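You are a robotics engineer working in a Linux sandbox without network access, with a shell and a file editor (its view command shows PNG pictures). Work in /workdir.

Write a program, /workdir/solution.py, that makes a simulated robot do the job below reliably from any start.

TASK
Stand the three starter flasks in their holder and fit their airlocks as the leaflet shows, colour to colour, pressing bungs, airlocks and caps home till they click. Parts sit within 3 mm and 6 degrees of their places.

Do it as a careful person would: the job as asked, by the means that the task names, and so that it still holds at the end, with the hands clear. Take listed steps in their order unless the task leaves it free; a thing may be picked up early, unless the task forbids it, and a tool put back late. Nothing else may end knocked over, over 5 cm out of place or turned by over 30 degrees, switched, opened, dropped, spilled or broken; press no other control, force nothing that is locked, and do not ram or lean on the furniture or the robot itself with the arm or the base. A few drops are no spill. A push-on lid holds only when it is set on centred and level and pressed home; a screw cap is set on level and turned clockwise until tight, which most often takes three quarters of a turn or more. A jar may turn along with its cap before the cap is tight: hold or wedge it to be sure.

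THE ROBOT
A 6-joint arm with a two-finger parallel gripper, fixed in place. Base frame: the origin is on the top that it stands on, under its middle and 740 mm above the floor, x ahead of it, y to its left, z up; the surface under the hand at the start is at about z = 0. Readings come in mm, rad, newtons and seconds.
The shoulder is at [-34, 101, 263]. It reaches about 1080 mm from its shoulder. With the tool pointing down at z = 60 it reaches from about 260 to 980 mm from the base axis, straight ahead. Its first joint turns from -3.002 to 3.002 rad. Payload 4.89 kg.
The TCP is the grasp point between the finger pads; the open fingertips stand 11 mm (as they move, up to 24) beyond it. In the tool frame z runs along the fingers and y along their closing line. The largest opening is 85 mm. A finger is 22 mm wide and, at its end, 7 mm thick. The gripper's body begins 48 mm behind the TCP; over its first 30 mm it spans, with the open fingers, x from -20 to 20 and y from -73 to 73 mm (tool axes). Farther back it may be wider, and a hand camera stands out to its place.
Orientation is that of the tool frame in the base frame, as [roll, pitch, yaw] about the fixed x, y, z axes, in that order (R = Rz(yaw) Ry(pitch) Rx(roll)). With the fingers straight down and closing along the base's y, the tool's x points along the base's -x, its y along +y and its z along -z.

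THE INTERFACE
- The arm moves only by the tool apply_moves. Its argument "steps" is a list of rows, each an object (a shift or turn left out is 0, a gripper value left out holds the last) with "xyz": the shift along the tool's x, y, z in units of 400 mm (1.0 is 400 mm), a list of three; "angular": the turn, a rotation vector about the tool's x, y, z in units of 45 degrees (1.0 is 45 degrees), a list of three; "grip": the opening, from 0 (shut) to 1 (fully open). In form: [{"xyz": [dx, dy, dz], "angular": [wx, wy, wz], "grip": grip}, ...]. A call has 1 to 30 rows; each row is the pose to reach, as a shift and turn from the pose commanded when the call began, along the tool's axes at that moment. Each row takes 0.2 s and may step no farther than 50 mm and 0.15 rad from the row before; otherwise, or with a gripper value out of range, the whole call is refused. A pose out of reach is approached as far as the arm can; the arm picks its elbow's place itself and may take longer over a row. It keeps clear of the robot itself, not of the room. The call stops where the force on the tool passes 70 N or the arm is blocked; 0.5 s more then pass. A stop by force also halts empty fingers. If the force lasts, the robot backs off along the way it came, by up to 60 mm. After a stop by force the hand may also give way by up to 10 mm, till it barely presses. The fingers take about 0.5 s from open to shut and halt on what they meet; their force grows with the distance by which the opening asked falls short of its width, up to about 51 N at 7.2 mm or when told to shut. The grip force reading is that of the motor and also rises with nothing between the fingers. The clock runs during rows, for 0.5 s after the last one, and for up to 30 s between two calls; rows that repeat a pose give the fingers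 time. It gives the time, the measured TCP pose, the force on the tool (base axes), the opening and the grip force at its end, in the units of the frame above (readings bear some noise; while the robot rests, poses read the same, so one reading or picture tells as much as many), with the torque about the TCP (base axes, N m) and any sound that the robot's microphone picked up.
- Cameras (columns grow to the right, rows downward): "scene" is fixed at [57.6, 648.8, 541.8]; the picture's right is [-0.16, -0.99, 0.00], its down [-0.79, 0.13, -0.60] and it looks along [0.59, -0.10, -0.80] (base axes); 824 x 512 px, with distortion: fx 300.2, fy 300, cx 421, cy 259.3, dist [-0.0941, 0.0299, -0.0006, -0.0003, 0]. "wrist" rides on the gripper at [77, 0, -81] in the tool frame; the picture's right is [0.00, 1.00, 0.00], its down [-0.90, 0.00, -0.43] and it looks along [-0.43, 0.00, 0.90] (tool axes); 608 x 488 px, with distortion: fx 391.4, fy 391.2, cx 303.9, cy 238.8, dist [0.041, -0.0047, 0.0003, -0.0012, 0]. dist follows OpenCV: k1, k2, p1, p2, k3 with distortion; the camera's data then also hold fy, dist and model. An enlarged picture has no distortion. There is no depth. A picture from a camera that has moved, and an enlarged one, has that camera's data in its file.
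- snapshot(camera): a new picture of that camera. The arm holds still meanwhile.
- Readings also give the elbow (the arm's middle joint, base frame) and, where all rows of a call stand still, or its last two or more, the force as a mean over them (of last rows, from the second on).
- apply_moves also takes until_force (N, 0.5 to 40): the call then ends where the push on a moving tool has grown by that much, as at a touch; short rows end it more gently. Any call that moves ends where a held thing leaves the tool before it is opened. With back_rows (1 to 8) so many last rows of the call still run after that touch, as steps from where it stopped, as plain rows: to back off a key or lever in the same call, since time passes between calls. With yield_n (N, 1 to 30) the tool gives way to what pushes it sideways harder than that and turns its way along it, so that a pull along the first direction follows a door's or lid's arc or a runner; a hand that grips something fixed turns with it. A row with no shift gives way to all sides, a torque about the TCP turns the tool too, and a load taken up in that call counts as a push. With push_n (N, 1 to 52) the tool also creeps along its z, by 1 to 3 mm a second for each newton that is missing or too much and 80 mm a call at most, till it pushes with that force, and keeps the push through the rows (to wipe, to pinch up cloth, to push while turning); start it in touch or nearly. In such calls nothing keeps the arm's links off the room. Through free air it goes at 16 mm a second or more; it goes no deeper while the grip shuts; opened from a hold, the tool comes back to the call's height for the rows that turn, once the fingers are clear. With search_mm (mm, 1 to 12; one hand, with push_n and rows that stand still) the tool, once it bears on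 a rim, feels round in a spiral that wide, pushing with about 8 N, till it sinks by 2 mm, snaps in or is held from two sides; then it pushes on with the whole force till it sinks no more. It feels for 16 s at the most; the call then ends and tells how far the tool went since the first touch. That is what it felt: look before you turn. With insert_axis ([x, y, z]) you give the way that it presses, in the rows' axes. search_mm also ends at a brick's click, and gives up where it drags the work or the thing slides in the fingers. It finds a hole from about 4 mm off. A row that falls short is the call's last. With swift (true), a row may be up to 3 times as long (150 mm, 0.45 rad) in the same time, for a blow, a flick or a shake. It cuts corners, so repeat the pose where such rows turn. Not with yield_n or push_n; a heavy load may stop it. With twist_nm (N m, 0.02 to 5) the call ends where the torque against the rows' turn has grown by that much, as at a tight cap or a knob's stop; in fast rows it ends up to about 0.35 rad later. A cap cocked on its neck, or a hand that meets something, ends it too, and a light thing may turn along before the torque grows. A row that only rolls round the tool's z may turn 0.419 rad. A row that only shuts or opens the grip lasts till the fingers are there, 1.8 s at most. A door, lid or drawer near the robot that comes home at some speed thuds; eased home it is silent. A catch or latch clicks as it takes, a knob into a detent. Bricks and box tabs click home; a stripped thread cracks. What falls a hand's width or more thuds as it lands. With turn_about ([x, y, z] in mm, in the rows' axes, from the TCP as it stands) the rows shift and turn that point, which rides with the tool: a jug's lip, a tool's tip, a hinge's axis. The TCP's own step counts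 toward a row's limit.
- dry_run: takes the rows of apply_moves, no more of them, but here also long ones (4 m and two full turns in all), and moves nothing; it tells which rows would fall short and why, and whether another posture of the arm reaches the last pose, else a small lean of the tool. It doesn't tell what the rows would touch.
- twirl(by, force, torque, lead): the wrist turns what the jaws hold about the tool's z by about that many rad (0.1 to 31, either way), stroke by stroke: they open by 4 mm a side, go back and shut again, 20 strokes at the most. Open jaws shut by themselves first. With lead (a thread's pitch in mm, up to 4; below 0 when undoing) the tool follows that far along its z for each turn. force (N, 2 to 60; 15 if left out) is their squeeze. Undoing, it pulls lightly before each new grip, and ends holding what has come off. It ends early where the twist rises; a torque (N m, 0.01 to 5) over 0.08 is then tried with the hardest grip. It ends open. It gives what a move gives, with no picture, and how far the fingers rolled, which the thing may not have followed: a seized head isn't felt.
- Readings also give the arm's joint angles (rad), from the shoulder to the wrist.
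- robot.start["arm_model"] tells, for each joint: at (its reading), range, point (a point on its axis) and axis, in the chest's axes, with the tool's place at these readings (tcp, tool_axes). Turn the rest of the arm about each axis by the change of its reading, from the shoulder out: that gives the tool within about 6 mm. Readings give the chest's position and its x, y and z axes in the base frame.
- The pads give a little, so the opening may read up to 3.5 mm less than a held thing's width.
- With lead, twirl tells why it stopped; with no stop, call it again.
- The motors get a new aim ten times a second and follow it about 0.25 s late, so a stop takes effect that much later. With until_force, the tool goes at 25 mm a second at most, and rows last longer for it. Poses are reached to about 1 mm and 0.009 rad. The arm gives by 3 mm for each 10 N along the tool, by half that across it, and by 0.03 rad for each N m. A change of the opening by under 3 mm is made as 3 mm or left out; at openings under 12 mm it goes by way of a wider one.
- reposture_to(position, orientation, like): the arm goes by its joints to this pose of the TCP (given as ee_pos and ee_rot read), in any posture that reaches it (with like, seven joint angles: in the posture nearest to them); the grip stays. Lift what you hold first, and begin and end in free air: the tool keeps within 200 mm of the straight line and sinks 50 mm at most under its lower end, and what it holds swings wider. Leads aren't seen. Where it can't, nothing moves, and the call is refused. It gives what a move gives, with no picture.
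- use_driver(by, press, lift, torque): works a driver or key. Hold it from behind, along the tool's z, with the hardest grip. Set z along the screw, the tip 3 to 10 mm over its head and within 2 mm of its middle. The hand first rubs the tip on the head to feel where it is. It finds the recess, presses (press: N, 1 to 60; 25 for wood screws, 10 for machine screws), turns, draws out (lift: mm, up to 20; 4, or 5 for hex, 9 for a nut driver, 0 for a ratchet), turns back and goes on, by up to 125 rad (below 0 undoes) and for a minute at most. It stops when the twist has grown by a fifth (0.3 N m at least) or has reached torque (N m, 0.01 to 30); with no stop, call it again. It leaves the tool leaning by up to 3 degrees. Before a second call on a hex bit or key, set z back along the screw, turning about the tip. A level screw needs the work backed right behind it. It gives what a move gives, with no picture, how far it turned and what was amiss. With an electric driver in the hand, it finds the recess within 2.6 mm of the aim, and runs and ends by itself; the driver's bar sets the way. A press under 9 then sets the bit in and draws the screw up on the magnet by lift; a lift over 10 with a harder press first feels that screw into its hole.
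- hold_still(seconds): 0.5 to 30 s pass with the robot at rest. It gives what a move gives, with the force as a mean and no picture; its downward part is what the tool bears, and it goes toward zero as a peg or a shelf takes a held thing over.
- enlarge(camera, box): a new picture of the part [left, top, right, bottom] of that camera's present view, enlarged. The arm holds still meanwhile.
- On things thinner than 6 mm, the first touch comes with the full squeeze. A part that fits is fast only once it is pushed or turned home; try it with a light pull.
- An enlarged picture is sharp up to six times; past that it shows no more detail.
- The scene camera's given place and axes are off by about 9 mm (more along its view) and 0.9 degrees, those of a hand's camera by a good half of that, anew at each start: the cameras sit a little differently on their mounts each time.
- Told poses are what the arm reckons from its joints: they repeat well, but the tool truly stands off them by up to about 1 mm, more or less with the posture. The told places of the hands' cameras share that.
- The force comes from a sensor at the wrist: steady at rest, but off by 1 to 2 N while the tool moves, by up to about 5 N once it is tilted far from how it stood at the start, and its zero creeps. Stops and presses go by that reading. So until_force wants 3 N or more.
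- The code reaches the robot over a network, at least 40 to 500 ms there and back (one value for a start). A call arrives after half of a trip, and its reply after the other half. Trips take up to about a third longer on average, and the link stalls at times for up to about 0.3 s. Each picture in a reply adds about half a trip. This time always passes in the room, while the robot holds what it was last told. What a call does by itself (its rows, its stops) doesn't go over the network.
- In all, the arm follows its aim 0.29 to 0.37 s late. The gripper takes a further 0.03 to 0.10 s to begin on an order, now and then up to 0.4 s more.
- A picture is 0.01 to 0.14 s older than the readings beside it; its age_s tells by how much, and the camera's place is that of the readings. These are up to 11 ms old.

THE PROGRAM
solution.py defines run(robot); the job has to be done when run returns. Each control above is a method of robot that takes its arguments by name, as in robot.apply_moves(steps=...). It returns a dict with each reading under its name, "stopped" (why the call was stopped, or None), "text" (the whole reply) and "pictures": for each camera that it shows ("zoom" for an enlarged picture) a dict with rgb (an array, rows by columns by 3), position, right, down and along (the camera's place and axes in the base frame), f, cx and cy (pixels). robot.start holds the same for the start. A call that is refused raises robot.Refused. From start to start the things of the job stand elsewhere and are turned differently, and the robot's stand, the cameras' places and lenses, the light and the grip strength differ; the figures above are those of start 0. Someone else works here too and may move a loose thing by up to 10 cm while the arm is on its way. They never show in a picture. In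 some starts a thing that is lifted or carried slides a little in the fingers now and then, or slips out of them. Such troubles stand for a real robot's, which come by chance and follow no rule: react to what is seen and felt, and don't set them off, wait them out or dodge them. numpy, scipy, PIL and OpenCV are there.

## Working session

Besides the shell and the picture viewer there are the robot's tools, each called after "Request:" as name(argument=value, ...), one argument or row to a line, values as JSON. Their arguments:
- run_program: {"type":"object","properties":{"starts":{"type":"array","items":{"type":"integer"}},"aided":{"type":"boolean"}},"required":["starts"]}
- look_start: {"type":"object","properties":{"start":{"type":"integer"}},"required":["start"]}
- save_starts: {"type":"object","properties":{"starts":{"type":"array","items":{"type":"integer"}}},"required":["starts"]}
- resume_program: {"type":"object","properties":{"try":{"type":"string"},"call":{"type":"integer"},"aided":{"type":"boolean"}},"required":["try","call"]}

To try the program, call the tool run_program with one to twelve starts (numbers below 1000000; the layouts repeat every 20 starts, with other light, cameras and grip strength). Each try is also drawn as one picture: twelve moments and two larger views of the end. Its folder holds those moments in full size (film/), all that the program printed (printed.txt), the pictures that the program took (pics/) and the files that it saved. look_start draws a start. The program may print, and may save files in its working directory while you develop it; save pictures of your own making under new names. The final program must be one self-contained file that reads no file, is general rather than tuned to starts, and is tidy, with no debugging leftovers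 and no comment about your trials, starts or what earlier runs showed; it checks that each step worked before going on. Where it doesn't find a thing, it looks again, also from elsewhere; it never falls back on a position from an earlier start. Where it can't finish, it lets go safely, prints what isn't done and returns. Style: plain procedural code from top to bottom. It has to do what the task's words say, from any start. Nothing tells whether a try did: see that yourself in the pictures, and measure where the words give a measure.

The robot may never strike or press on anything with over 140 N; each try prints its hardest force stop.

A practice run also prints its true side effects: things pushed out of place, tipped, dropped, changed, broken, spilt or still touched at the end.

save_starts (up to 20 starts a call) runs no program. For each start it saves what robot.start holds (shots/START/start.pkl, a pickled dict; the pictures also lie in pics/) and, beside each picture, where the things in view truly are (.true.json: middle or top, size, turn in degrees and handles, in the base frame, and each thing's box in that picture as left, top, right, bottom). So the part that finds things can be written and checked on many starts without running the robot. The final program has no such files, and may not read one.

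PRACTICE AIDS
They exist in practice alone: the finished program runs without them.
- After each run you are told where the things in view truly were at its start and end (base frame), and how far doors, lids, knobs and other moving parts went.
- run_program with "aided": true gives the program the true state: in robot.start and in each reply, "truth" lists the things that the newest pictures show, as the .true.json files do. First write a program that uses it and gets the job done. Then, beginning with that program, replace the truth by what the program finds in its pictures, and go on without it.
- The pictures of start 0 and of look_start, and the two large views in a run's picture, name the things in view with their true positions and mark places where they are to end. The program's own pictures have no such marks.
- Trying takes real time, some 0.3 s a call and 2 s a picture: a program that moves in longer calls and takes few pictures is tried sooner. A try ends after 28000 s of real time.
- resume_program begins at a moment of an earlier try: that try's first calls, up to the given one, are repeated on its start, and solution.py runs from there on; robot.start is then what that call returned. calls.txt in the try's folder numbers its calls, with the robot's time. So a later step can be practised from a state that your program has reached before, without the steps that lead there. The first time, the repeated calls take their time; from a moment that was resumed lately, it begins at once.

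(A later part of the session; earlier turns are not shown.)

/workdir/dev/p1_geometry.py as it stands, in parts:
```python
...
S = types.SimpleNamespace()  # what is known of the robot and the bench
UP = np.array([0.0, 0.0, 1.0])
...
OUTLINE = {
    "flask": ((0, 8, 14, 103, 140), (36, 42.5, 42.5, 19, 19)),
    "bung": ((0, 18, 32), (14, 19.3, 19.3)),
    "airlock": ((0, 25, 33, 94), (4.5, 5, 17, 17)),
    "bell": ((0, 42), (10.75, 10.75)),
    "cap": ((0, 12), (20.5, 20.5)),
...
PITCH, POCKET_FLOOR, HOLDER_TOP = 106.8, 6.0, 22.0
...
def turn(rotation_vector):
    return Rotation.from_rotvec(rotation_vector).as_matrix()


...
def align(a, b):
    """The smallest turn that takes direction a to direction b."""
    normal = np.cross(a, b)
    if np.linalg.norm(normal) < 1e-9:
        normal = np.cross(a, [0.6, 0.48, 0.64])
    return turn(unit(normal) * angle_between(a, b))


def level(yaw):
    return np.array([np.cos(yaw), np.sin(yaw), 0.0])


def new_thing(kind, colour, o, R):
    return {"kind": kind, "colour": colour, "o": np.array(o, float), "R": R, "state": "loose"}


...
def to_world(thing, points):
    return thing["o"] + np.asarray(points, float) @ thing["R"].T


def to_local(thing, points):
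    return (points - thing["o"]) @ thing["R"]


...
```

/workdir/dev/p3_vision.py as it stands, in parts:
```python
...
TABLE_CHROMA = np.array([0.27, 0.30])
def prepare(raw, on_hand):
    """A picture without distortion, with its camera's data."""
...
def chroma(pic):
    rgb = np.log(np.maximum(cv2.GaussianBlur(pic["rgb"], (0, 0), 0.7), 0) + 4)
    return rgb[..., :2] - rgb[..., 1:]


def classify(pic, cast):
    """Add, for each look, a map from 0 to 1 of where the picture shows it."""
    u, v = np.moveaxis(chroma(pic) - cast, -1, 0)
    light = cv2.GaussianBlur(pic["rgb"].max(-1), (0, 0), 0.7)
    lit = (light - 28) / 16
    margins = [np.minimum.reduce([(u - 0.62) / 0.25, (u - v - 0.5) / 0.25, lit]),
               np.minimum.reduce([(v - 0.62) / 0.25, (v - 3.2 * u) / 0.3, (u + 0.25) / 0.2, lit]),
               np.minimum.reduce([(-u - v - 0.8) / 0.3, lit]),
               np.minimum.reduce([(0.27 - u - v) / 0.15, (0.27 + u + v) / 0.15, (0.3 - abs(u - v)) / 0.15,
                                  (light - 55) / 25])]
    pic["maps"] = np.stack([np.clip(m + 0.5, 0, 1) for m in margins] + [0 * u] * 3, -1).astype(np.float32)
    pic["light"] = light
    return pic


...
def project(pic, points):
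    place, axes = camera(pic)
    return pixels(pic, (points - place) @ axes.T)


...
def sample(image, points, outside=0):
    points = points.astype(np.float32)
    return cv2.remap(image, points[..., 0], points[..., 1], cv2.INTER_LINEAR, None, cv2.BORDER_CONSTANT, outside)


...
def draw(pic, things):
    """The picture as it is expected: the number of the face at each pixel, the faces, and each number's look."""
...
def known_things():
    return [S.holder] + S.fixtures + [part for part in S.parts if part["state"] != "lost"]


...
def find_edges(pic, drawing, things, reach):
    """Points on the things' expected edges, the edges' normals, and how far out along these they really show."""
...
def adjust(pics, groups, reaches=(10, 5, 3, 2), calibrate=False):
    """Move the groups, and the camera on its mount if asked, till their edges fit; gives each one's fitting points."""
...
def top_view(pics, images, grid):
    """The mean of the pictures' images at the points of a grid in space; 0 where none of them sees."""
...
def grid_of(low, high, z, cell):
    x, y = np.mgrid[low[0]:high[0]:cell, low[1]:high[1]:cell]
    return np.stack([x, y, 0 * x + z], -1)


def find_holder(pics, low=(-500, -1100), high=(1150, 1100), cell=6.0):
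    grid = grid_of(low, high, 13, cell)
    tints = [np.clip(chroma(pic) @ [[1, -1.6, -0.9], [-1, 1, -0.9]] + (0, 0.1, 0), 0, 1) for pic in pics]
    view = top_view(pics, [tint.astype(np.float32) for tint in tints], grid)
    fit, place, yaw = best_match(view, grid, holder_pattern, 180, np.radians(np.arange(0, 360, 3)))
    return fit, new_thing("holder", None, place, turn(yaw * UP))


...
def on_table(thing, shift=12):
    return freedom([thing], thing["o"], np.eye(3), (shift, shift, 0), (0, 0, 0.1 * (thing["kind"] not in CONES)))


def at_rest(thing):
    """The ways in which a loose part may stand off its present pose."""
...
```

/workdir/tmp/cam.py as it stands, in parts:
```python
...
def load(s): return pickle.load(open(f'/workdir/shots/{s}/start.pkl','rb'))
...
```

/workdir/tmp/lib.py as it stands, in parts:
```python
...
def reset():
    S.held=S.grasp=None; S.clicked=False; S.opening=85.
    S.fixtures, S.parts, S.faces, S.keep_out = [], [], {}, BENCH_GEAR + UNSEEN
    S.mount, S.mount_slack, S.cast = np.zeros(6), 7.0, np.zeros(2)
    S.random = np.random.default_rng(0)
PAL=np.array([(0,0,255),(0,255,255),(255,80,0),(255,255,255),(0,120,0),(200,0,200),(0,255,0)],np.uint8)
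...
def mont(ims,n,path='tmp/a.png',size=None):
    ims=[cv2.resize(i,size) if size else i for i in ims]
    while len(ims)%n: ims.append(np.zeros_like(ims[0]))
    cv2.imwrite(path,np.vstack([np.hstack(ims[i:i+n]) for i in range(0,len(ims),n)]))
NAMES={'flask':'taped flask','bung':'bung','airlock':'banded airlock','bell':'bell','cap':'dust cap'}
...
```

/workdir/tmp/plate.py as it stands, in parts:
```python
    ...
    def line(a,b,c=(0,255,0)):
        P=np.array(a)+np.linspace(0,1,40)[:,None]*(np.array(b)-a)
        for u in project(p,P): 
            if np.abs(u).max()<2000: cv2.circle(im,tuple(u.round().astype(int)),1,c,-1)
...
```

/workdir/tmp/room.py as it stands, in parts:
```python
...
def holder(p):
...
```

View /workdir/tmp/a.png

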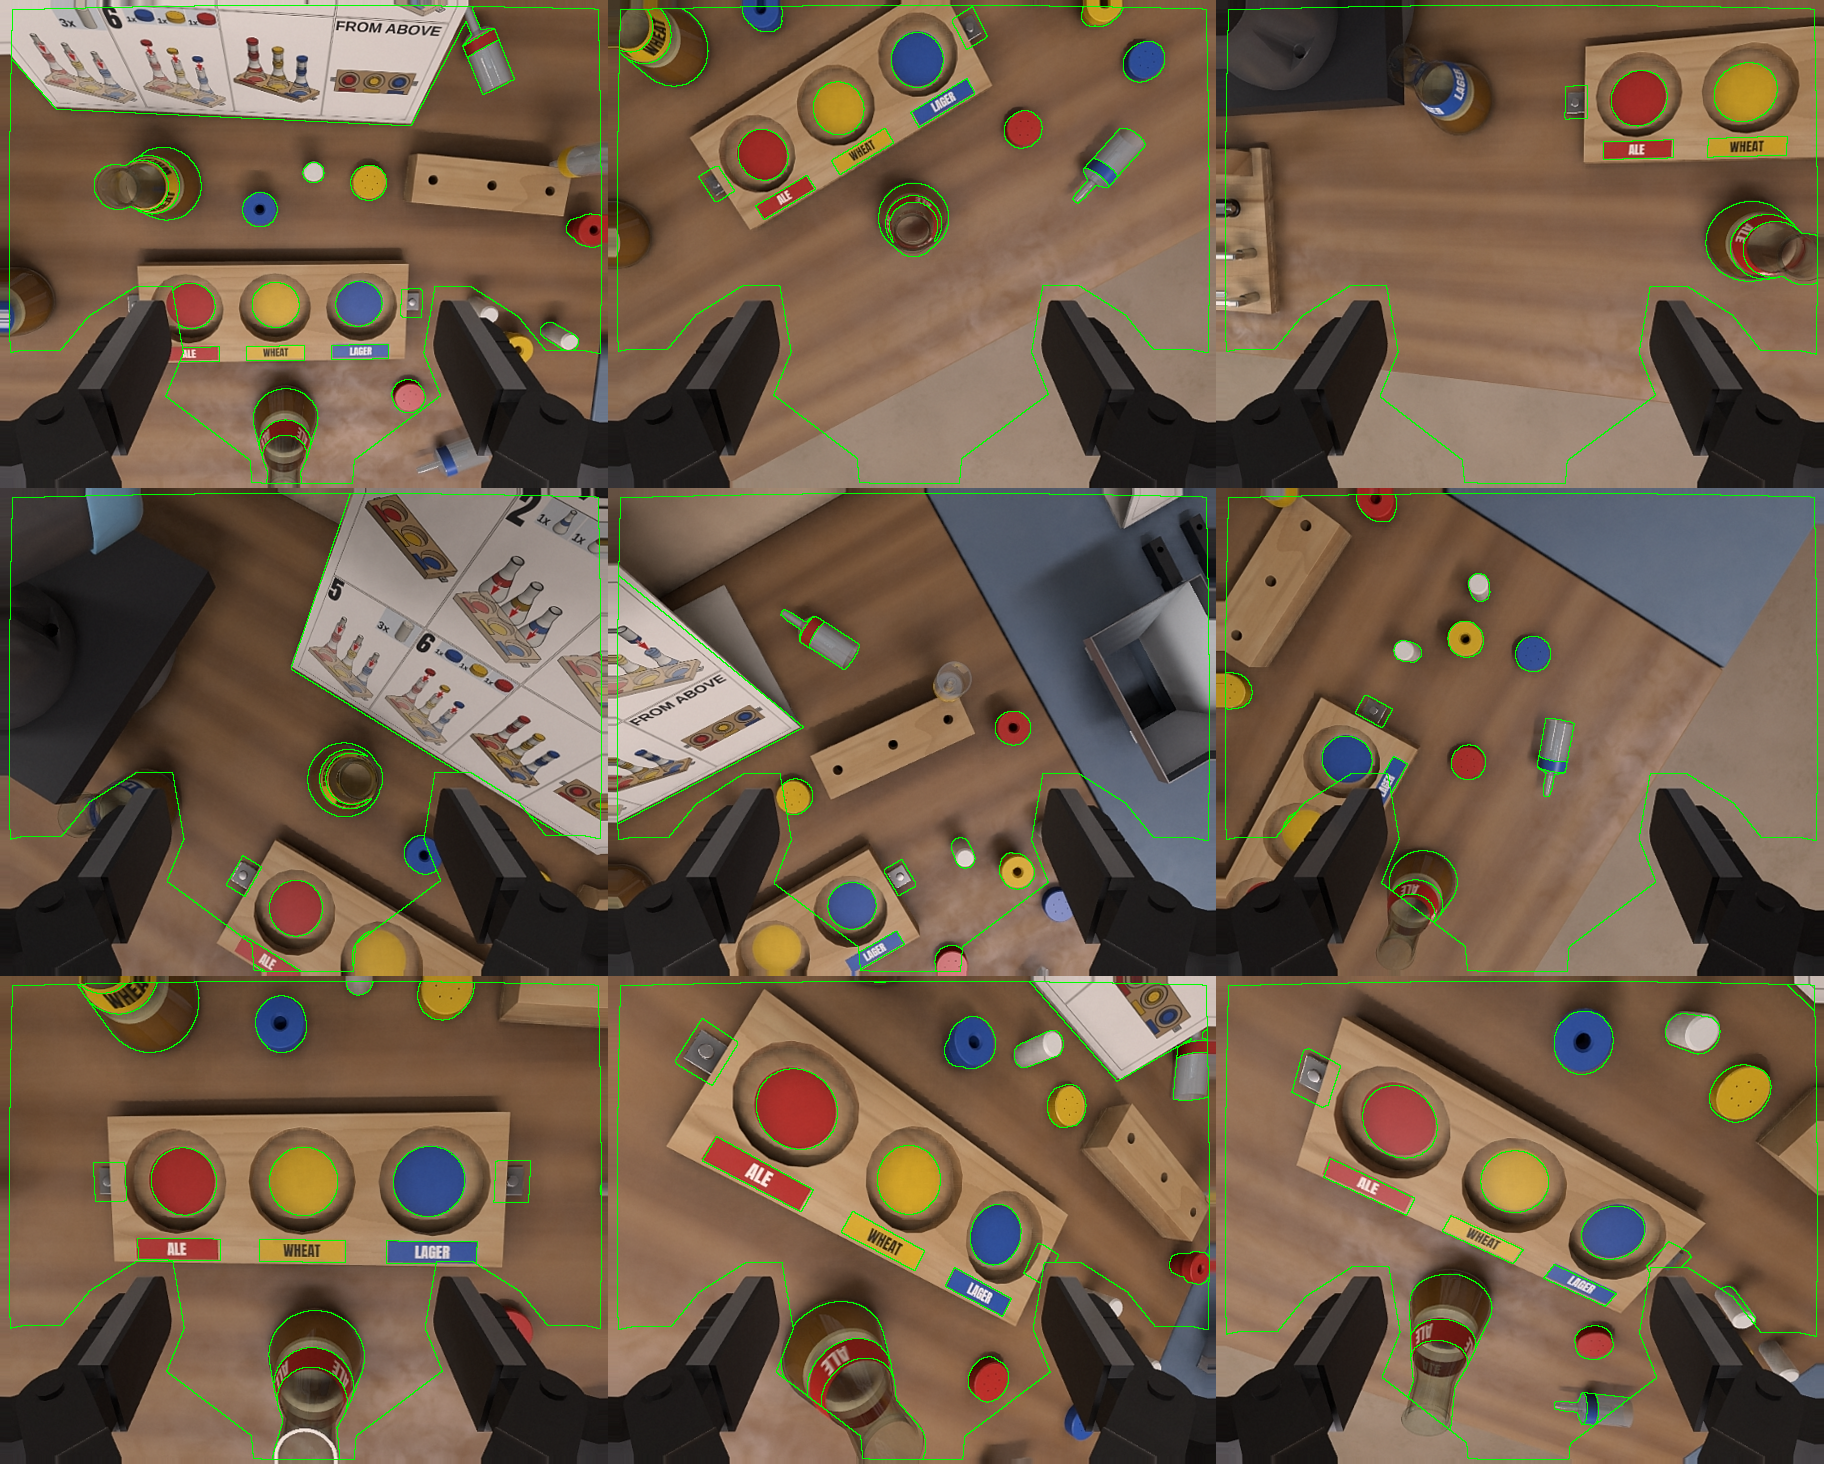

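View /workdir/tmp/b.png

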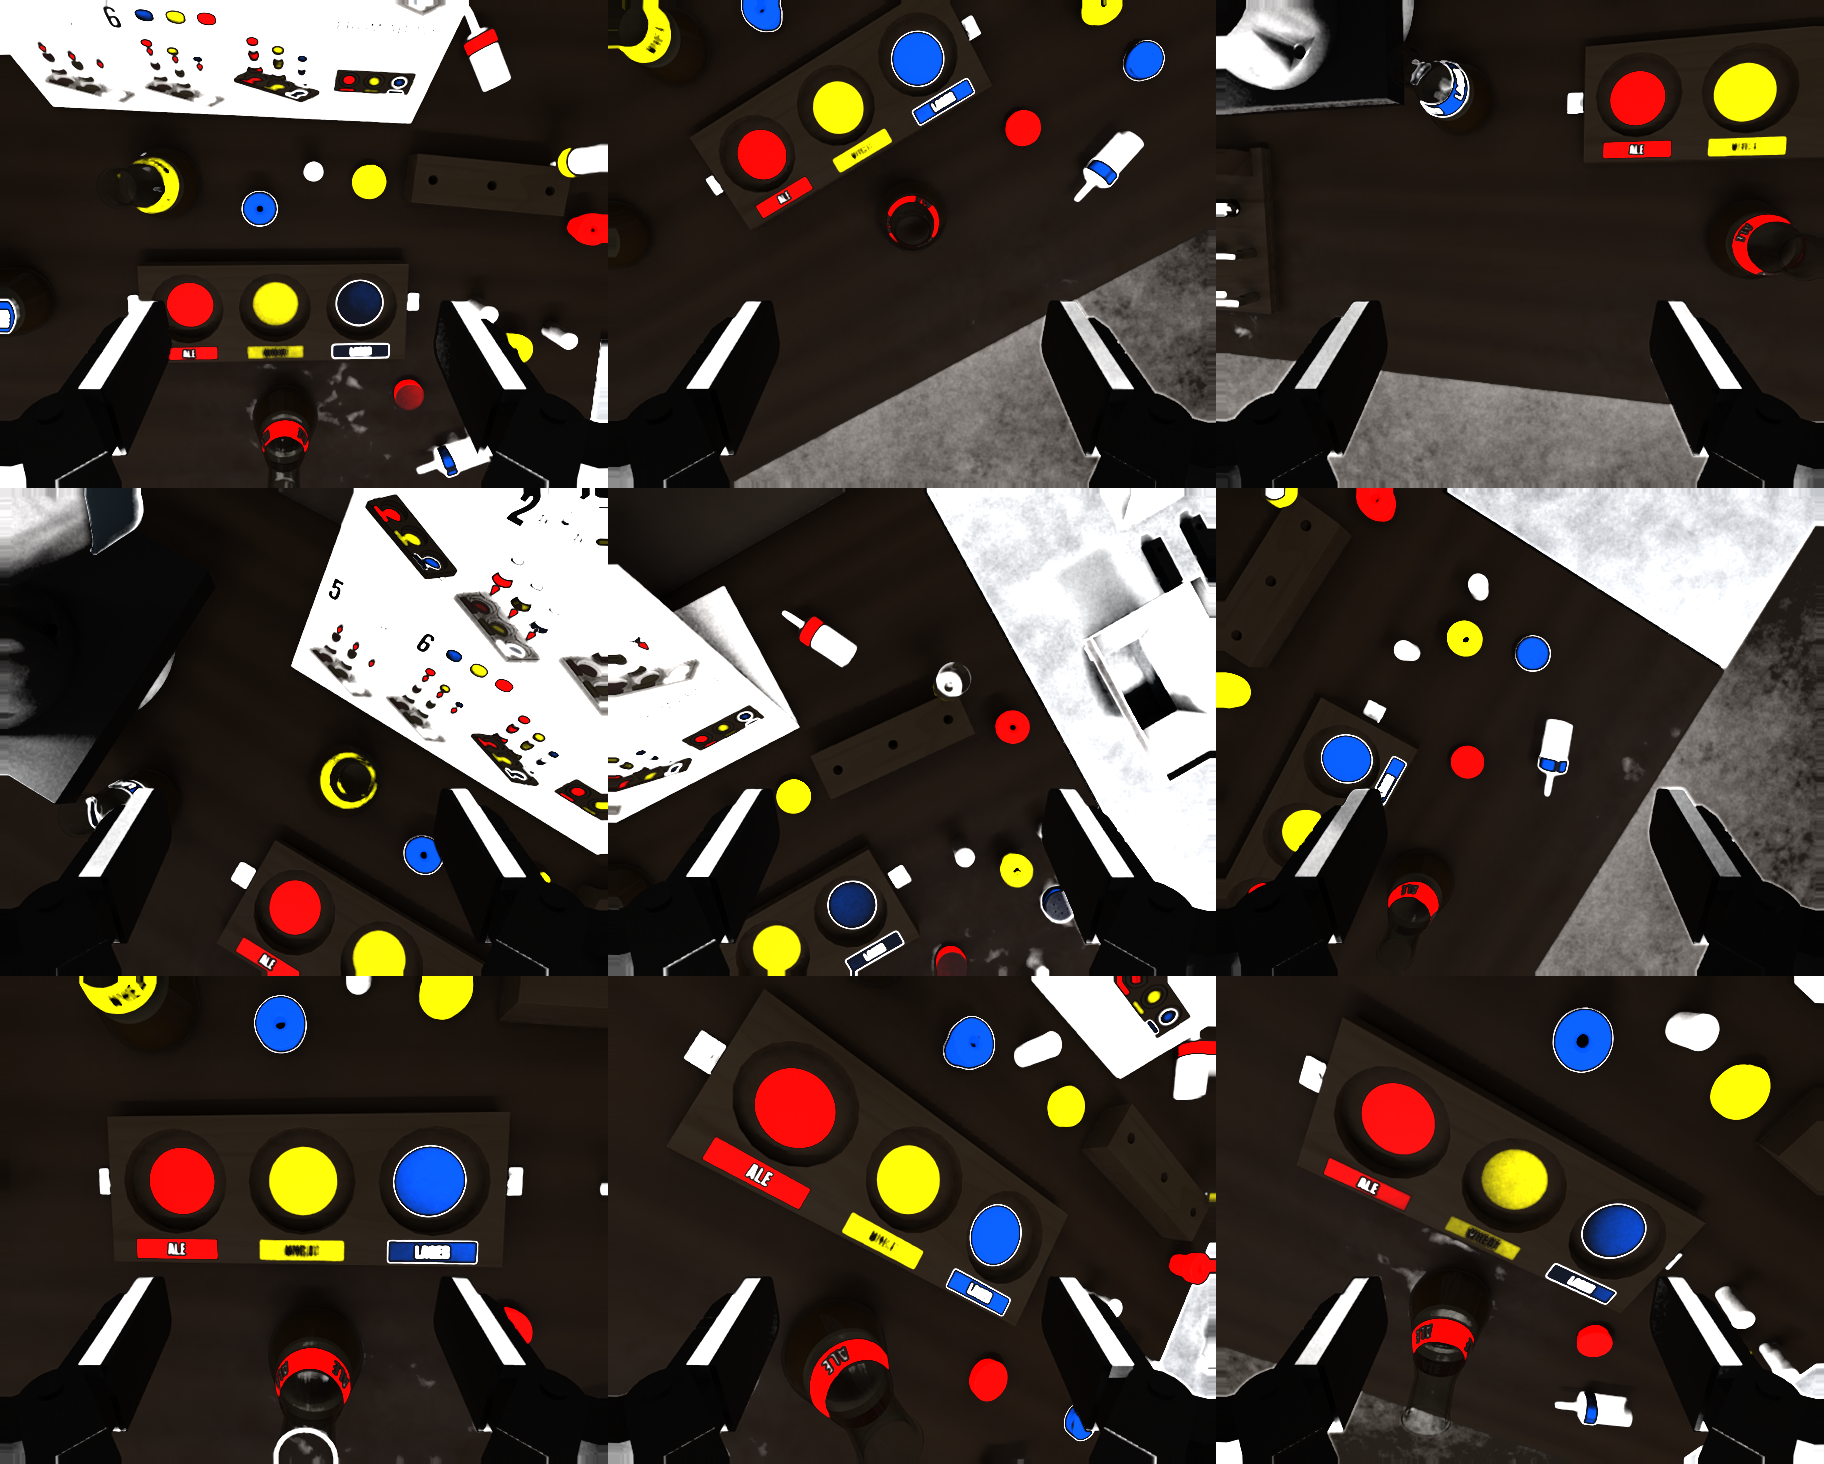

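```bash
cd /workdir; cat > tmp/t3.py <<'EOF'
exec(open('/workdir/tmp/lib.py').read())
L=pickle.load(open('runs/030_start18/log.pkl','rb'))
for l in L:
    for t in l[5] or []:
        if 'yellow banded' in t['name'] or 'stand' in t['name']: print(l[0],t)
a=L[2][1]['rgb'][110:260,458:608,::-1]; b=L[6][1]['rgb'][130:280,260:410,::-1]; c=L[0][1]['rgb']
t=[t for t in L[0][5] if 'yellow banded' in t['name']][0]['box']; x,y=(t[0]+t[2])//2,(t[1]+t[3])//2
mont([a,b,c[max(0,y-60):y+60,x-60:x+60,::-1]],3,size=(600,600))
print(L[6][1]['rgb'][40,450],L[6][1]['rgb'][100,300],L[2][1]['rgb'][303,358],L[2][1]['rgb'][209,250],L[3][1]['rgb'][60,308])
EOF
python3 tmp/t3.py
```

```text
scene {'name': 'yellow banded airlock', 'centre': [-35.0, 832.0, 55.0], 'size': [34.0, 34.0, 94.0], 'yaw': 95.0, 'tilt': 4, 'foot_top_z': [6.0, 103.0]}
start {'name': 'yellow banded airlock', 'centre': [-35.0, 832.0, 55.0], 'size': [34.0, 34.0, 94.0], 'yaw': 95.0, 'tilt': 4, 'foot_top_z': [6.0, 103.0]}
survey {'name': 'yellow banded airlock', 'centre': [-35.0, 832.0, 55.0], 'size': [34.0, 34.0, 94.0], 'yaw': 95.0, 'tilt': 4, 'foot_top_z': [6.0, 103.0]}
survey {'name': 'yellow banded airlock', 'centre': [-35.0, 832.0, 55.0], 'size': [34.0, 34.0, 94.0], 'yaw': 95.0, 'tilt': 4, 'foot_top_z': [6.0, 103.0]}
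survey {'name': 'yellow banded airlock', 'centre': [-35.0, 832.0, 55.0], 'size': [34.0, 34.0, 94.0], 'yaw': 95.0, 'tilt': 4, 'foot_top_z': [6.0, 103.0]}
survey {'name': 'yellow banded airlock', 'centre': [-35.0, 832.0, 55.0], 'size': [34.0, 34.0, 94.0], 'yaw': 95.0, 'tilt': 4, 'foot_top_z': [6.0, 103.0]}
survey {'name': 'yellow banded airlock', 'centre': [-35.0, 832.0, 55.0], 'size': [34.0, 34.0, 94.0], 'yaw': 95.0, 'tilt': 4, 'foot_top_z': [6.0, 103.0]}
survey {'name': 'airlock stand', 'centre': [-7.0, 744.0, 18.0], 'size': [184.0, 56.0, 36.0], 'yaw': 85.0, 'tilt': 0, 'foot_top_z': [0.0, 36.0]}
survey {'name': 'yellow banded airlock', 'centre': [-35.0, 832.0, 55.0], 'size': [34.0, 34.0, 94.0], 'yaw': 95.0, 'tilt': 4, 'foot_top_z': [6.0, 103.0]}
holder {'name': 'yellow banded airlock', 'centre': [-35.0, 832.0, 55.0], 'size': [34.0, 34.0, 94.0], 'yaw': 95.0, 'tilt': 4, 'foot_top_z': [6.0, 103.0]}
holder {'name': 'airlock stand', 'centre': [-7.0, 744.0, 18.0], 'size': [184.0, 56.0, 36.0], 'yaw': 85.0, 'tilt': 0, 'foot_top_z': [0.0, 36.0]}
holder {'name': 'yellow banded airlock', 'centre': [-35.0, 832.0, 55.0], 'size': [34.0, 34.0, 94.0], 'yaw': 95.0, 'tilt': 4, 'foot_top_z': [6.0, 103.0]}
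holder {'name': 'yellow banded airlock', 'centre': [-35.0, 832.0, 55.0], 'size': [34.0, 34.0, 94.0], 'yaw': 95.0, 'tilt': 4, 'foot_top_z': [6.0, 103.0]}Traceback (most recent call last):
  File "/workdir/tmp/t3.py", line 7, in <module>
    t=[t for t in L[0][5] if 'yellow banded' in t['name']][0]['box']; x,y=(t[0]+t[2])//2,(t[1]+t[3])//2
      ~~~~~~~~~~~~~~~~~~~~~~~~~~~~~~~~~~~~~~~~~~~~~~~~~~~~~~~^^^^^^^
KeyError: 'box'
```

View /workdir/tmp/a.png

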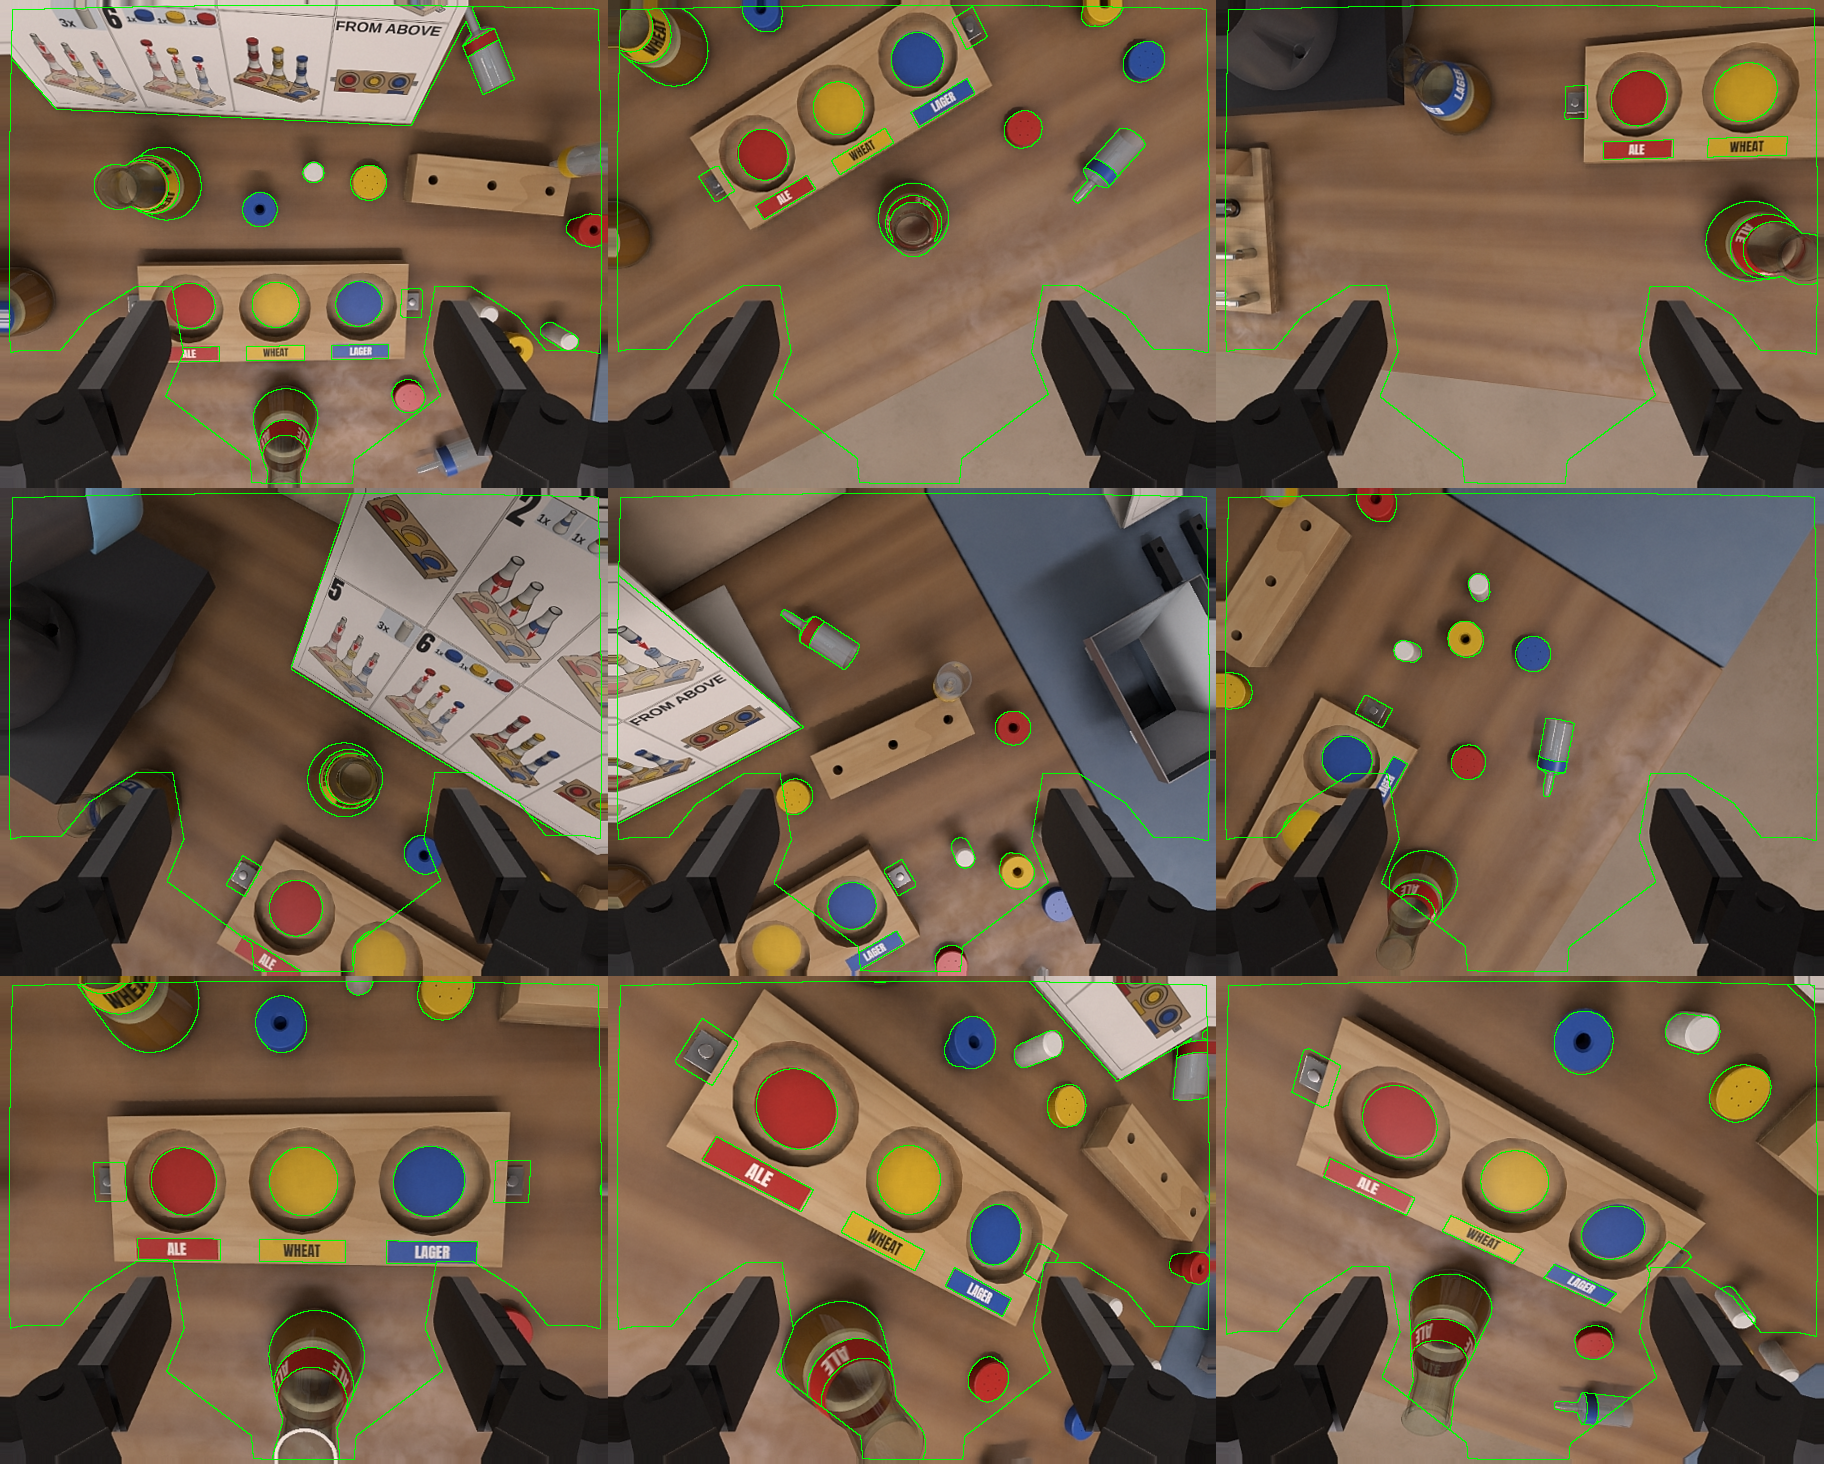

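```bash
cd /workdir; cat >> tmp/lib.py <<'EOF'
def from_truth(T):
    out={}
    for t in T:
        for k,n in NAMES.items():
            if n in t['name'] and (k!='bell' or 'white' in t['name']):
                c=t['name'].split()[0]; c='red' if c=='white' else c
                if k=='airlock':
                    if t['tilt']!=90 or t['centre'][2]!=17: continue
                    a=level(np.radians(t['yaw']-90))
                else:
                    if t['tilt']>0: continue
                    a=UP
                p=new_thing(k,c,np.array(t['centre'])-a*OUTLINE[k][0][-1]/2,align(UP,a)); p['flat']=True
                out[(t['name'],tuple(t['centre']))]=p
    return list(out.values())
def load_run(run):
    reset(); L=pickle.load(open(f'runs/{run}/log.pkl','rb')); pics=[]; T=[]
    for tag,raw,S.p,S.R,S.width,tr in L:
        pics.append(prepare(raw,tag!='scene')); T+=tr or []
    fit,S.holder=find_holder(pics[:1]); pics=pics[2:]
    grid=to_world(S.holder,grid_of((-380,-300),(400,180),0,10.))
    S.cast=np.median(top_view(pics,[chroma(p) for p in pics],grid).reshape(-1,2),0)-TABLE_CHROMA
    for p in pics: classify(p,S.cast)
    o=S.holder['o']
    fit,S.holder=find_holder(pics,o[:2]-260,o[:2]+260,4.)
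    adjust(pics,[on_table(S.holder)],(14,10,6,3,2),True); S.mount_slack=2
    return pics,T
EOF
cat > tmp/t3.py <<'EOF'
exec(open('/workdir/tmp/lib.py').read())
ims=[]
for run in sys.argv[1:]:
    pics,T=load_run(run); S.parts=from_truth(T)
    im=np.full((500,600,3),40,np.uint8); D={}
    for p in pics:
        numbers,faces,looks=draw(p,known_things()); c=chroma(p)-S.cast
        for n,f in enumerate(faces,1):
            if f[1]<4:
                m=cv2.erode((numbers==n).astype(np.uint8),np.ones((3,3)))>0
                D.setdefault((f[1],f[0]['kind']),[]).append(np.c_[c[m],p['light'][m]])
        for name,lo,hi in (('table',(-380,-330),(400,180)),('bluetab',(450,-330),(600,-40))):
            uv=project(p,to_world(S.holder,grid_of(lo,hi,0,3.))); m=sample((numbers==0).astype(np.float32),uv)>0.99
            D.setdefault((4 if name=='table' else 5,name),[]).append(np.c_[sample(c,uv)[m],sample(p['light'],uv)[m]])
    for (l,k),v in sorted(D.items(),key=lambda x:-x[0][0]):
        v=np.vstack(v)
        if not len(v): continue
        if k in('airlock','bell','table','bluetab') and l>=3 or l==2: print(run,l,k,'u+v',np.percentile(v[:,0]+v[:,1],[2,15,50,85,98]),'u-v',np.percentile(v[:,0]-v[:,1],[2,50,98]),'light',np.percentile(v[:,2],[2,50,98]).round())
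        v=v[np.random.choice(len(v),3000)]
        im[np.clip(330-v[:,1]*150,0,499).astype(int),np.clip(250+v[:,0]*150,0,599).astype(int)]=PAL[l]
    for k in np.arange(-2,2.1,.5):
        cv2.line(im,(int(250+k*150),0),(int(250+k*150),500),(90,90,90) if k else (160,160,160),1); cv2.line(im,(0,int(330-k*150)),(600,int(330-k*150)),(90,90,90) if k else (160,160,160),1)
    ims.append(im)
mont(ims,2)
EOF
python3 tmp/t3.py 030_start0 030_start4 030_start13 030_start18
```

```text
030_start0 5 bluetab u+v [-0.24 -0.23 -0.21 -0.2   0.01] u-v [-0.    0.02  0.06] light [ 94. 161. 176.]
030_start0 4 table u+v [0.37 0.48 0.58 0.66 0.73] u-v [-0.13 -0.03  0.05] light [ 63. 144. 200.]
030_start0 3 bell u+v [0.06 0.09 0.17 0.32 0.44] u-v [-0.05 -0.01  0.03] light [ 82. 161. 254.]
030_start0 3 airlock u+v [-0.01  0.02  0.07  0.25  0.65] u-v [-0.09 -0.    0.05] light [ 96. 143. 192.]
030_start0 2 holder u+v [-1.02 -0.85 -0.48 -0.01  0.04] u-v [-0.01  0.18  0.29] light [ 65. 145. 234.]
030_start0 2 cap u+v [-1.17 -1.13 -1.07 -0.78 -0.04] u-v [0.06 0.13 0.34] light [ 43. 159. 182.]
030_start0 2 bung u+v [-1.51 -1.14 -1.06 -0.92 -0.5 ] u-v [0.07 0.14 0.43] light [ 27. 158. 181.]
030_start0 2 flask u+v [-1.13 -1.03 -0.14  0.1   0.29] u-v [-0.04  0.12  0.27] light [ 74. 118. 233.]
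030_start4 5 bluetab u+v [-0.21 -0.2  -0.18 -0.16  0.05] u-v [-0.    0.01  0.03] light [126. 183. 204.]
030_start4 4 table u+v [0.39 0.48 0.58 0.68 0.77] u-v [-0.12 -0.03  0.04] light [ 73. 172. 231.]
030_start4 3 airlock u+v [-0.96  0.05  0.42  0.68  1.36] u-v [-0.04  0.01  0.99] light [105. 164. 239.]
030_start4 3 bell u+v [0.16 0.18 0.2  0.36 0.49] u-v [-0.05 -0.    0.06] light [ 59. 191. 255.]
030_start4 2 holder u+v [-0.87 -0.68  0.02  0.16  1.64] u-v [-1.13  0.06  0.25] light [106. 204. 255.]
030_start4 2 cap u+v [-0.95 -0.94 -0.93 -0.75 -0.14] u-v [0.14 0.15 0.31] light [ 80. 170. 174.]
030_start4 2 airlock u+v [-0.81 -0.25  0.04  0.09  0.27] u-v [-0.01  0.02  0.22] light [ 55. 194. 224.]
030_start4 2 bung u+v [-1.79 -0.87 -0.7  -0.65 -0.  ] u-v [0.11 0.16 0.27] light [ 42. 236. 255.]
030_start4 2 flask u+v [-1.05 -0.83 -0.15  0.1   0.3 ] u-v [0.01 0.13 0.22] light [104. 158. 240.]
030_start13 5 bluetab u+v [-0.21 -0.19 -0.18 -0.16 -0.15] u-v [-0.01  0.01  0.04] light [111. 126. 137.]
030_start13 4 table u+v [0.4  0.49 0.59 0.69 0.81] u-v [-0.15 -0.03  0.04] light [ 48. 130. 182.]
030_start13 3 airlock u+v [-0.27  0.08  0.27  0.67  1.46] u-v [-0.14 -0.01  1.05] light [ 55. 120. 168.]
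030_start13 3 bell u+v [0.13 0.14 0.18 0.3  0.39] u-v [-0.05 -0.02  0.01] light [ 90. 180. 217.]
030_start13 2 holder u+v [-0.95 -0.89 -0.69 -0.3   0.07] u-v [0.03 0.21 0.28] light [121. 152. 217.]
030_start13 2 flask u+v [-1.08 -0.85 -0.22  0.06  0.17] u-v [0.01 0.12 0.26] light [ 65. 104. 173.]
030_start13 2 cap u+v [-1.06 -1.03 -1.   -0.82 -0.18] u-v [0.09 0.14 0.34] light [ 78. 137. 141.]
030_start13 2 airlock u+v [-1.   -0.77 -0.08  0.08  0.13] u-v [-0.03  0.06  0.22] light [ 94. 145. 187.]
030_start13 2 bung u+v [-1.55 -1.06 -0.95 -0.71 -0.28] u-v [0.07 0.16 0.35] light [ 36. 148. 171.]
030_start18 5 bluetab u+v [-0.24 -0.23 -0.21 -0.2   0.01] u-v [0.   0.02 0.04] light [ 80. 126. 135.]
030_start18 4 table u+v [0.37 0.48 0.58 0.66 0.74] u-v [-0.13 -0.03  0.04] light [ 57. 130. 183.]
030_start18 3 airlock u+v [-1.01  0.    0.05  0.42  0.54] u-v [-0.03 -0.    0.24] light [ 79. 133. 182.]
030_start18 3 bell u+v [0.1  0.1  0.13 0.25 0.53] u-v [-0.04 -0.02  0.01] light [ 81. 178. 221.]
030_start18 2 holder u+v [-1.06 -1.02 -0.84 -0.55  0.02] u-v [0.04 0.19 0.26] light [116. 144. 215.]
030_start18 2 cap u+v [-1.13 -1.11 -0.98 -0.81  0.27] u-v [0.08 0.15 0.29] light [ 74. 147. 150.]
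030_start18 2 airlock u+v [-0.34 -0.05  0.02  0.08  0.34] u-v [-0.04 -0.    0.14] light [ 91. 131. 162.]
030_start18 2 flask u+v [-1.21 -1.18 -0.39 -0.03  0.32] u-v [0.   0.09 0.21] light [ 57. 136. 209.]
030_start18 2 bung u+v [-1.47 -1.12 -1.05 -0.96  0.03] u-v [0.08 0.14 0.54] light [ 18. 139. 155.]
```

View /workdir/tmp/a.png

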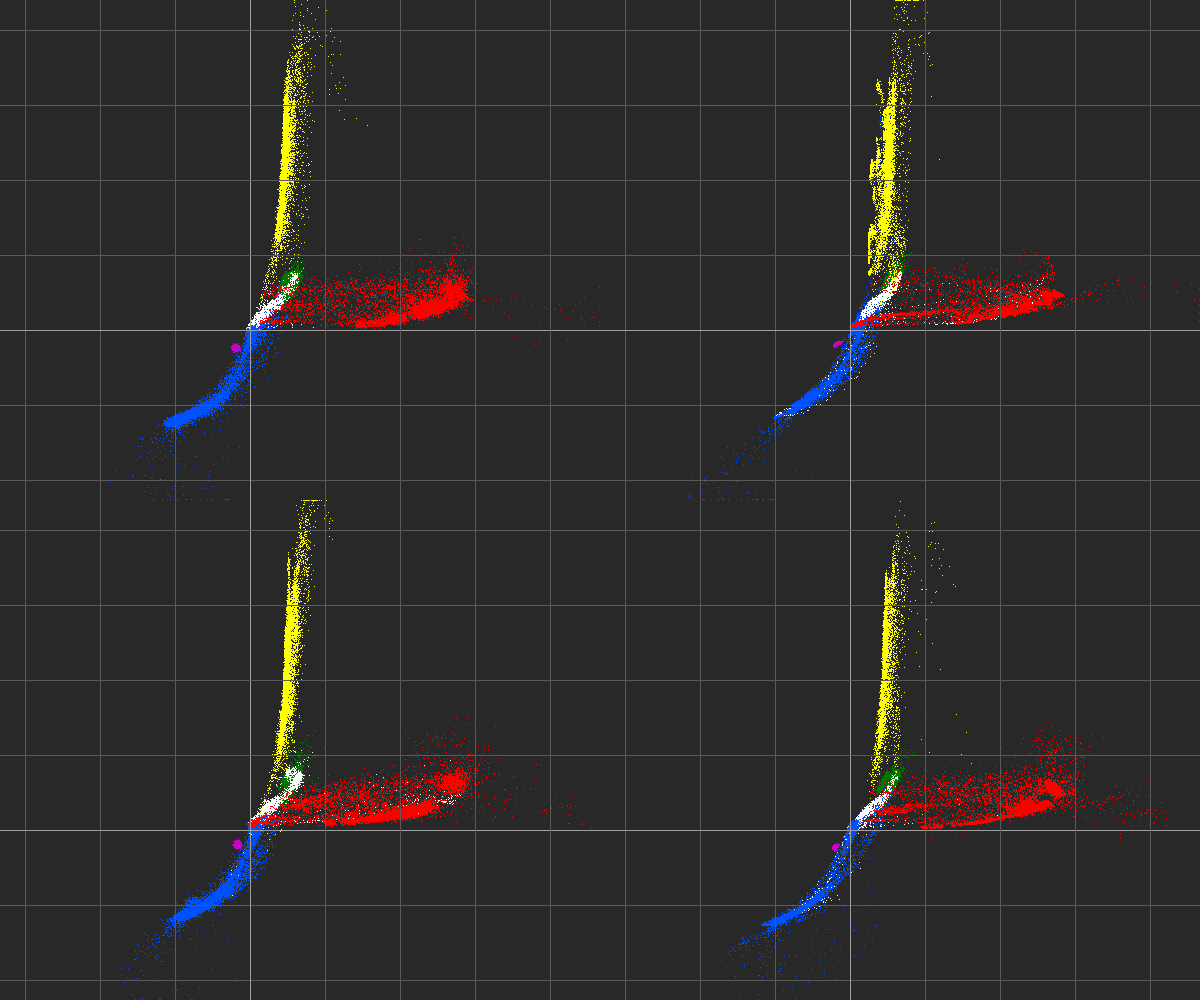

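```bash
cd /workdir; python3 - <<'EOF'
s=open('/workdir/dev/p3_vision.py').read()
a=s.index("    margins = [np.minimum.reduce([(u - 0.62)"); b=s.index('    pic["maps"] =')
s=s[:a]+'''    margins = [np.minimum.reduce([(u - v - 0.3) / 0.2, (u - 0.35) / 0.2, lit]),
               np.minimum.reduce([(v - u - 0.3) / 0.2, (0.33 + 0.06 * v - u) / 0.08, lit]),
               np.minimum.reduce([(-u - v - 0.33) / 0.14, lit]),
               np.minimum.reduce([(0.35 - u - v) / 0.14, (0.11 + u + v) / 0.1, (0.2 - abs(u - v)) / 0.1, (light - 55) / 25])]
'''+s[b:]
open('/workdir/dev/p3_vision.py','w').write(s)
EOF
cat > tmp/t4.py <<'EOF'
exec(open('/workdir/tmp/lib.py').read())
from scipy.optimize import least_squares
for run in sys.argv[1:]:
    pics,T=load_run(run); S.parts=[p for p in from_truth(T) if p['kind'] in('bung','cap','bell')]
    tru=np.array([p['o'][:2] for p in S.parts])
    adjust(pics,[on_table(S.holder)]+[at_rest(p) for p in S.parts],(4,3,2),True)
    things=[S.holder]+S.parts; obs=[]
    for j,p in enumerate(pics):
        d=draw(p,things)
        for i,t in enumerate(things):
            X,n,off=find_edges(p,d,[t],2)
            if len(X): obs.append((j,i,to_local(t,X),project(p,X)+off[:,None]*n,n))
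    def res(x,per=False):
        S.mount=x[:6]*[1,1,1,.002,.002,.002]; out=[]
        for j,i,L,uv,n in obs:
            p=dict(pics[j]); p['f']=p['f']*(1+x[6]*.01*use[0]); t=things[i]; L=L.copy()
            if i==0:
                k=np.round(L[:,0]/PITCH); L[:,0]+=k*x[8]*use[2]; lab=L[:,2]>10; L[lab,1]+=x[9]; L=L@turn([0,0,x[10]*.002]).T
            X=to_world(t,L)+np.r_[x[12+2*i:14+2*i],x[7]*use[1]]
            r=np.sum((project(p,X)-uv)*n,1)+x[11]
            out.append(r/np.sqrt(1+len(r)/40))
            if per and i==0: print('   ',j,r.mean().round(2),r.std().round(2))
        return np.concatenate(out+[x*0.005])
    for use in ((0,0,0),(0,0,1),(1,0,1),(0,1,1),(1,1,1)):
        r=least_squares(res,np.r_[S.mount/[1,1,1,.002,.002,.002],np.zeros(6+2*len(things))],loss='soft_l1',f_scale=.3,max_nfev=15); x=r.x
        e=np.array([p['o'][:2] for p in S.parts])+x[14:].reshape(-1,2)-tru
        print(run,use,'cost %.1f'%r.cost,'mount',x[:3],np.degrees(x[3:6]*.002),'f%',x[6].round(2),'z',x[7].round(2),'pitch',x[8].round(2),'laby',x[9].round(2),'bias',x[11].round(2),'err',e.mean(0),e.std(0))
EOF
python3 tmp/t4.py 030_start0 030_start4 030_start13 030_start18
```

```text
030_start0 (0, 0, 0) cost 169.5 mount [ -1.3   -1.59 -11.23] [-0.5   0.4   0.17] f% 0.0 z -0.0 pitch -0.0 laby 0.09 bias 0.01 err [ 1.77 -0.75] [0.42 0.43]
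030_start0 (0, 0, 1) cost 147.9 mount [ -1.23  -1.85 -11.68] [-0.51  0.4   0.17] f% -0.0 z -0.0 pitch 1.08 laby -0.0 bias 0.04 err [ 1.61 -0.47] [0.44 0.43]
030_start0 (1, 0, 1) cost 146.0 mount [ -1.41  -1.9  -14.2 ] [-0.52  0.42  0.17] f% 0.62 z 0.0 pitch 1.18 laby -0.04 bias 0.04 err [ 1.68 -0.6 ] [0.45 0.44]
030_start0 (0, 1, 1) cost 147.9 mount [ -1.23  -1.86 -11.67] [-0.51  0.4   0.17] f% -0.0 z -0.02 pitch 1.08 laby -0.0 bias 0.04 err [ 1.6  -0.46] [0.44 0.43]
030_start0 (1, 1, 1) cost 145.9 mount [ -1.41  -1.95 -14.17] [-0.53  0.42  0.17] f% 0.62 z -0.1 pitch 1.19 laby -0.05 bias 0.04 err [ 1.66 -0.56] [0.45 0.43]
030_start4 (0, 0, 0) cost 109.8 mount [ 3.61  3.96 -2.75] [ 0.48 -0.44 -0.22] f% 0.0 z -0.0 pitch 0.0 laby 0.15 bias 0.07 err [-0.38  2.22] [0.66 0.45]
030_start4 (0, 0, 1) cost 96.7 mount [ 3.49  3.9  -2.9 ] [ 0.49 -0.43 -0.22] f% 0.0 z -0.0 pitch 0.79 laby -0.0 bias 0.08 err [-0.39  2.09] [0.62 0.41]
030_start4 (1, 0, 1) cost 95.1 mount [ 3.4   3.96 -1.29] [ 0.51 -0.42 -0.22] f% -0.42 z -0.0 pitch 0.74 laby 0.02 bias 0.07 err [-0.37  1.97] [0.55 0.39]
030_start4 (0, 1, 1) cost 88.4 mount [ 3.55  2.63 -1.87] [ 0.42 -0.44 -0.23] f% -0.0 z -1.53 pitch 1.0 laby -0.03 bias 0.11 err [-0.3   1.66] [0.49 0.3 ]
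030_start4 (1, 1, 1) cost 87.9 mount [ 3.51  2.73 -1.1 ] [ 0.43 -0.43 -0.23] f% -0.22 z -1.44 pitch 0.96 laby -0.02 bias 0.1 err [-0.29  1.63] [0.47 0.29]
030_start13 (0, 0, 0) cost 117.9 mount [ 6.21 -2.34 -8.1 ] [-0.23  0.18  0.32] f% -0.0 z -0.0 pitch -0.0 laby 0.03 bias 0.02 err [-0.93  0.92] [0.45 0.66]
030_start13 (0, 0, 1) cost 98.8 mount [ 6.2  -2.68 -8.47] [-0.24  0.17  0.31] f% 0.0 z 0.0 pitch 0.94 laby -0.04 bias 0.04 err [-0.79  0.61] [0.44 0.59]
030_start13 (1, 0, 1) cost 98.8 mount [ 6.2  -2.68 -8.5 ] [-0.24  0.17  0.31] f% 0.01 z -0.0 pitch 0.94 laby -0.04 bias 0.04 err [-0.78  0.62] [0.44 0.59]
030_start13 (0, 1, 1) cost 97.3 mount [ 6.15 -3.18 -8.03] [-0.25  0.17  0.32] f% 0.0 z -0.93 pitch 1.08 laby -0.11 bias 0.07 err [-0.6   0.01] [0.4  0.51]
030_start13 (1, 1, 1) cost 97.3 mount [ 6.14 -3.21 -7.87] [-0.25  0.17  0.32] f% -0.04 z -0.94 pitch 1.08 laby -0.1 bias 0.07 err [-0.6  0. ] [0.4  0.51]
030_start18 (0, 0, 0) cost 169.6 mount [ 0.41  3.11 -8.42] [-0.18  0.09 -0.03] f% -0.0 z -0.0 pitch 0.0 laby -0.11 bias 0.07 err [ 0.24 -1.77] [0.34 0.44]
030_start18 (0, 0, 1) cost 148.9 mount [ 0.68  3.19 -8.84] [-0.12  0.07 -0.02] f% -0.0 z -0.0 pitch 0.97 laby -0.2 bias 0.09 err [-0.1  -1.42] [0.32 0.32]
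030_start18 (1, 0, 1) cost 145.6 mount [ 0.91  3.28 -6.02] [-0.09  0.06 -0.02] f% -0.7 z -0.0 pitch 0.88 laby -0.16 bias 0.07 err [-0.04 -1.19] [0.32 0.31]
030_start18 (0, 1, 1) cost 110.9 mount [ 0.97  1.97 -7.11] [-0.14  0.03 -0.02] f% 0.0 z -2.63 pitch 1.22 laby -0.22 bias 0.1 err [-0.67 -0.88] [0.36 0.26]
030_start18 (1, 1, 1) cost 110.9 mount [ 0.97  1.96 -7.19] [-0.14  0.04 -0.02] f% 0.02 z -2.64 pitch 1.22 laby -0.22 bias 0.1 err [-0.67 -0.88] [0.36 0.26]
```

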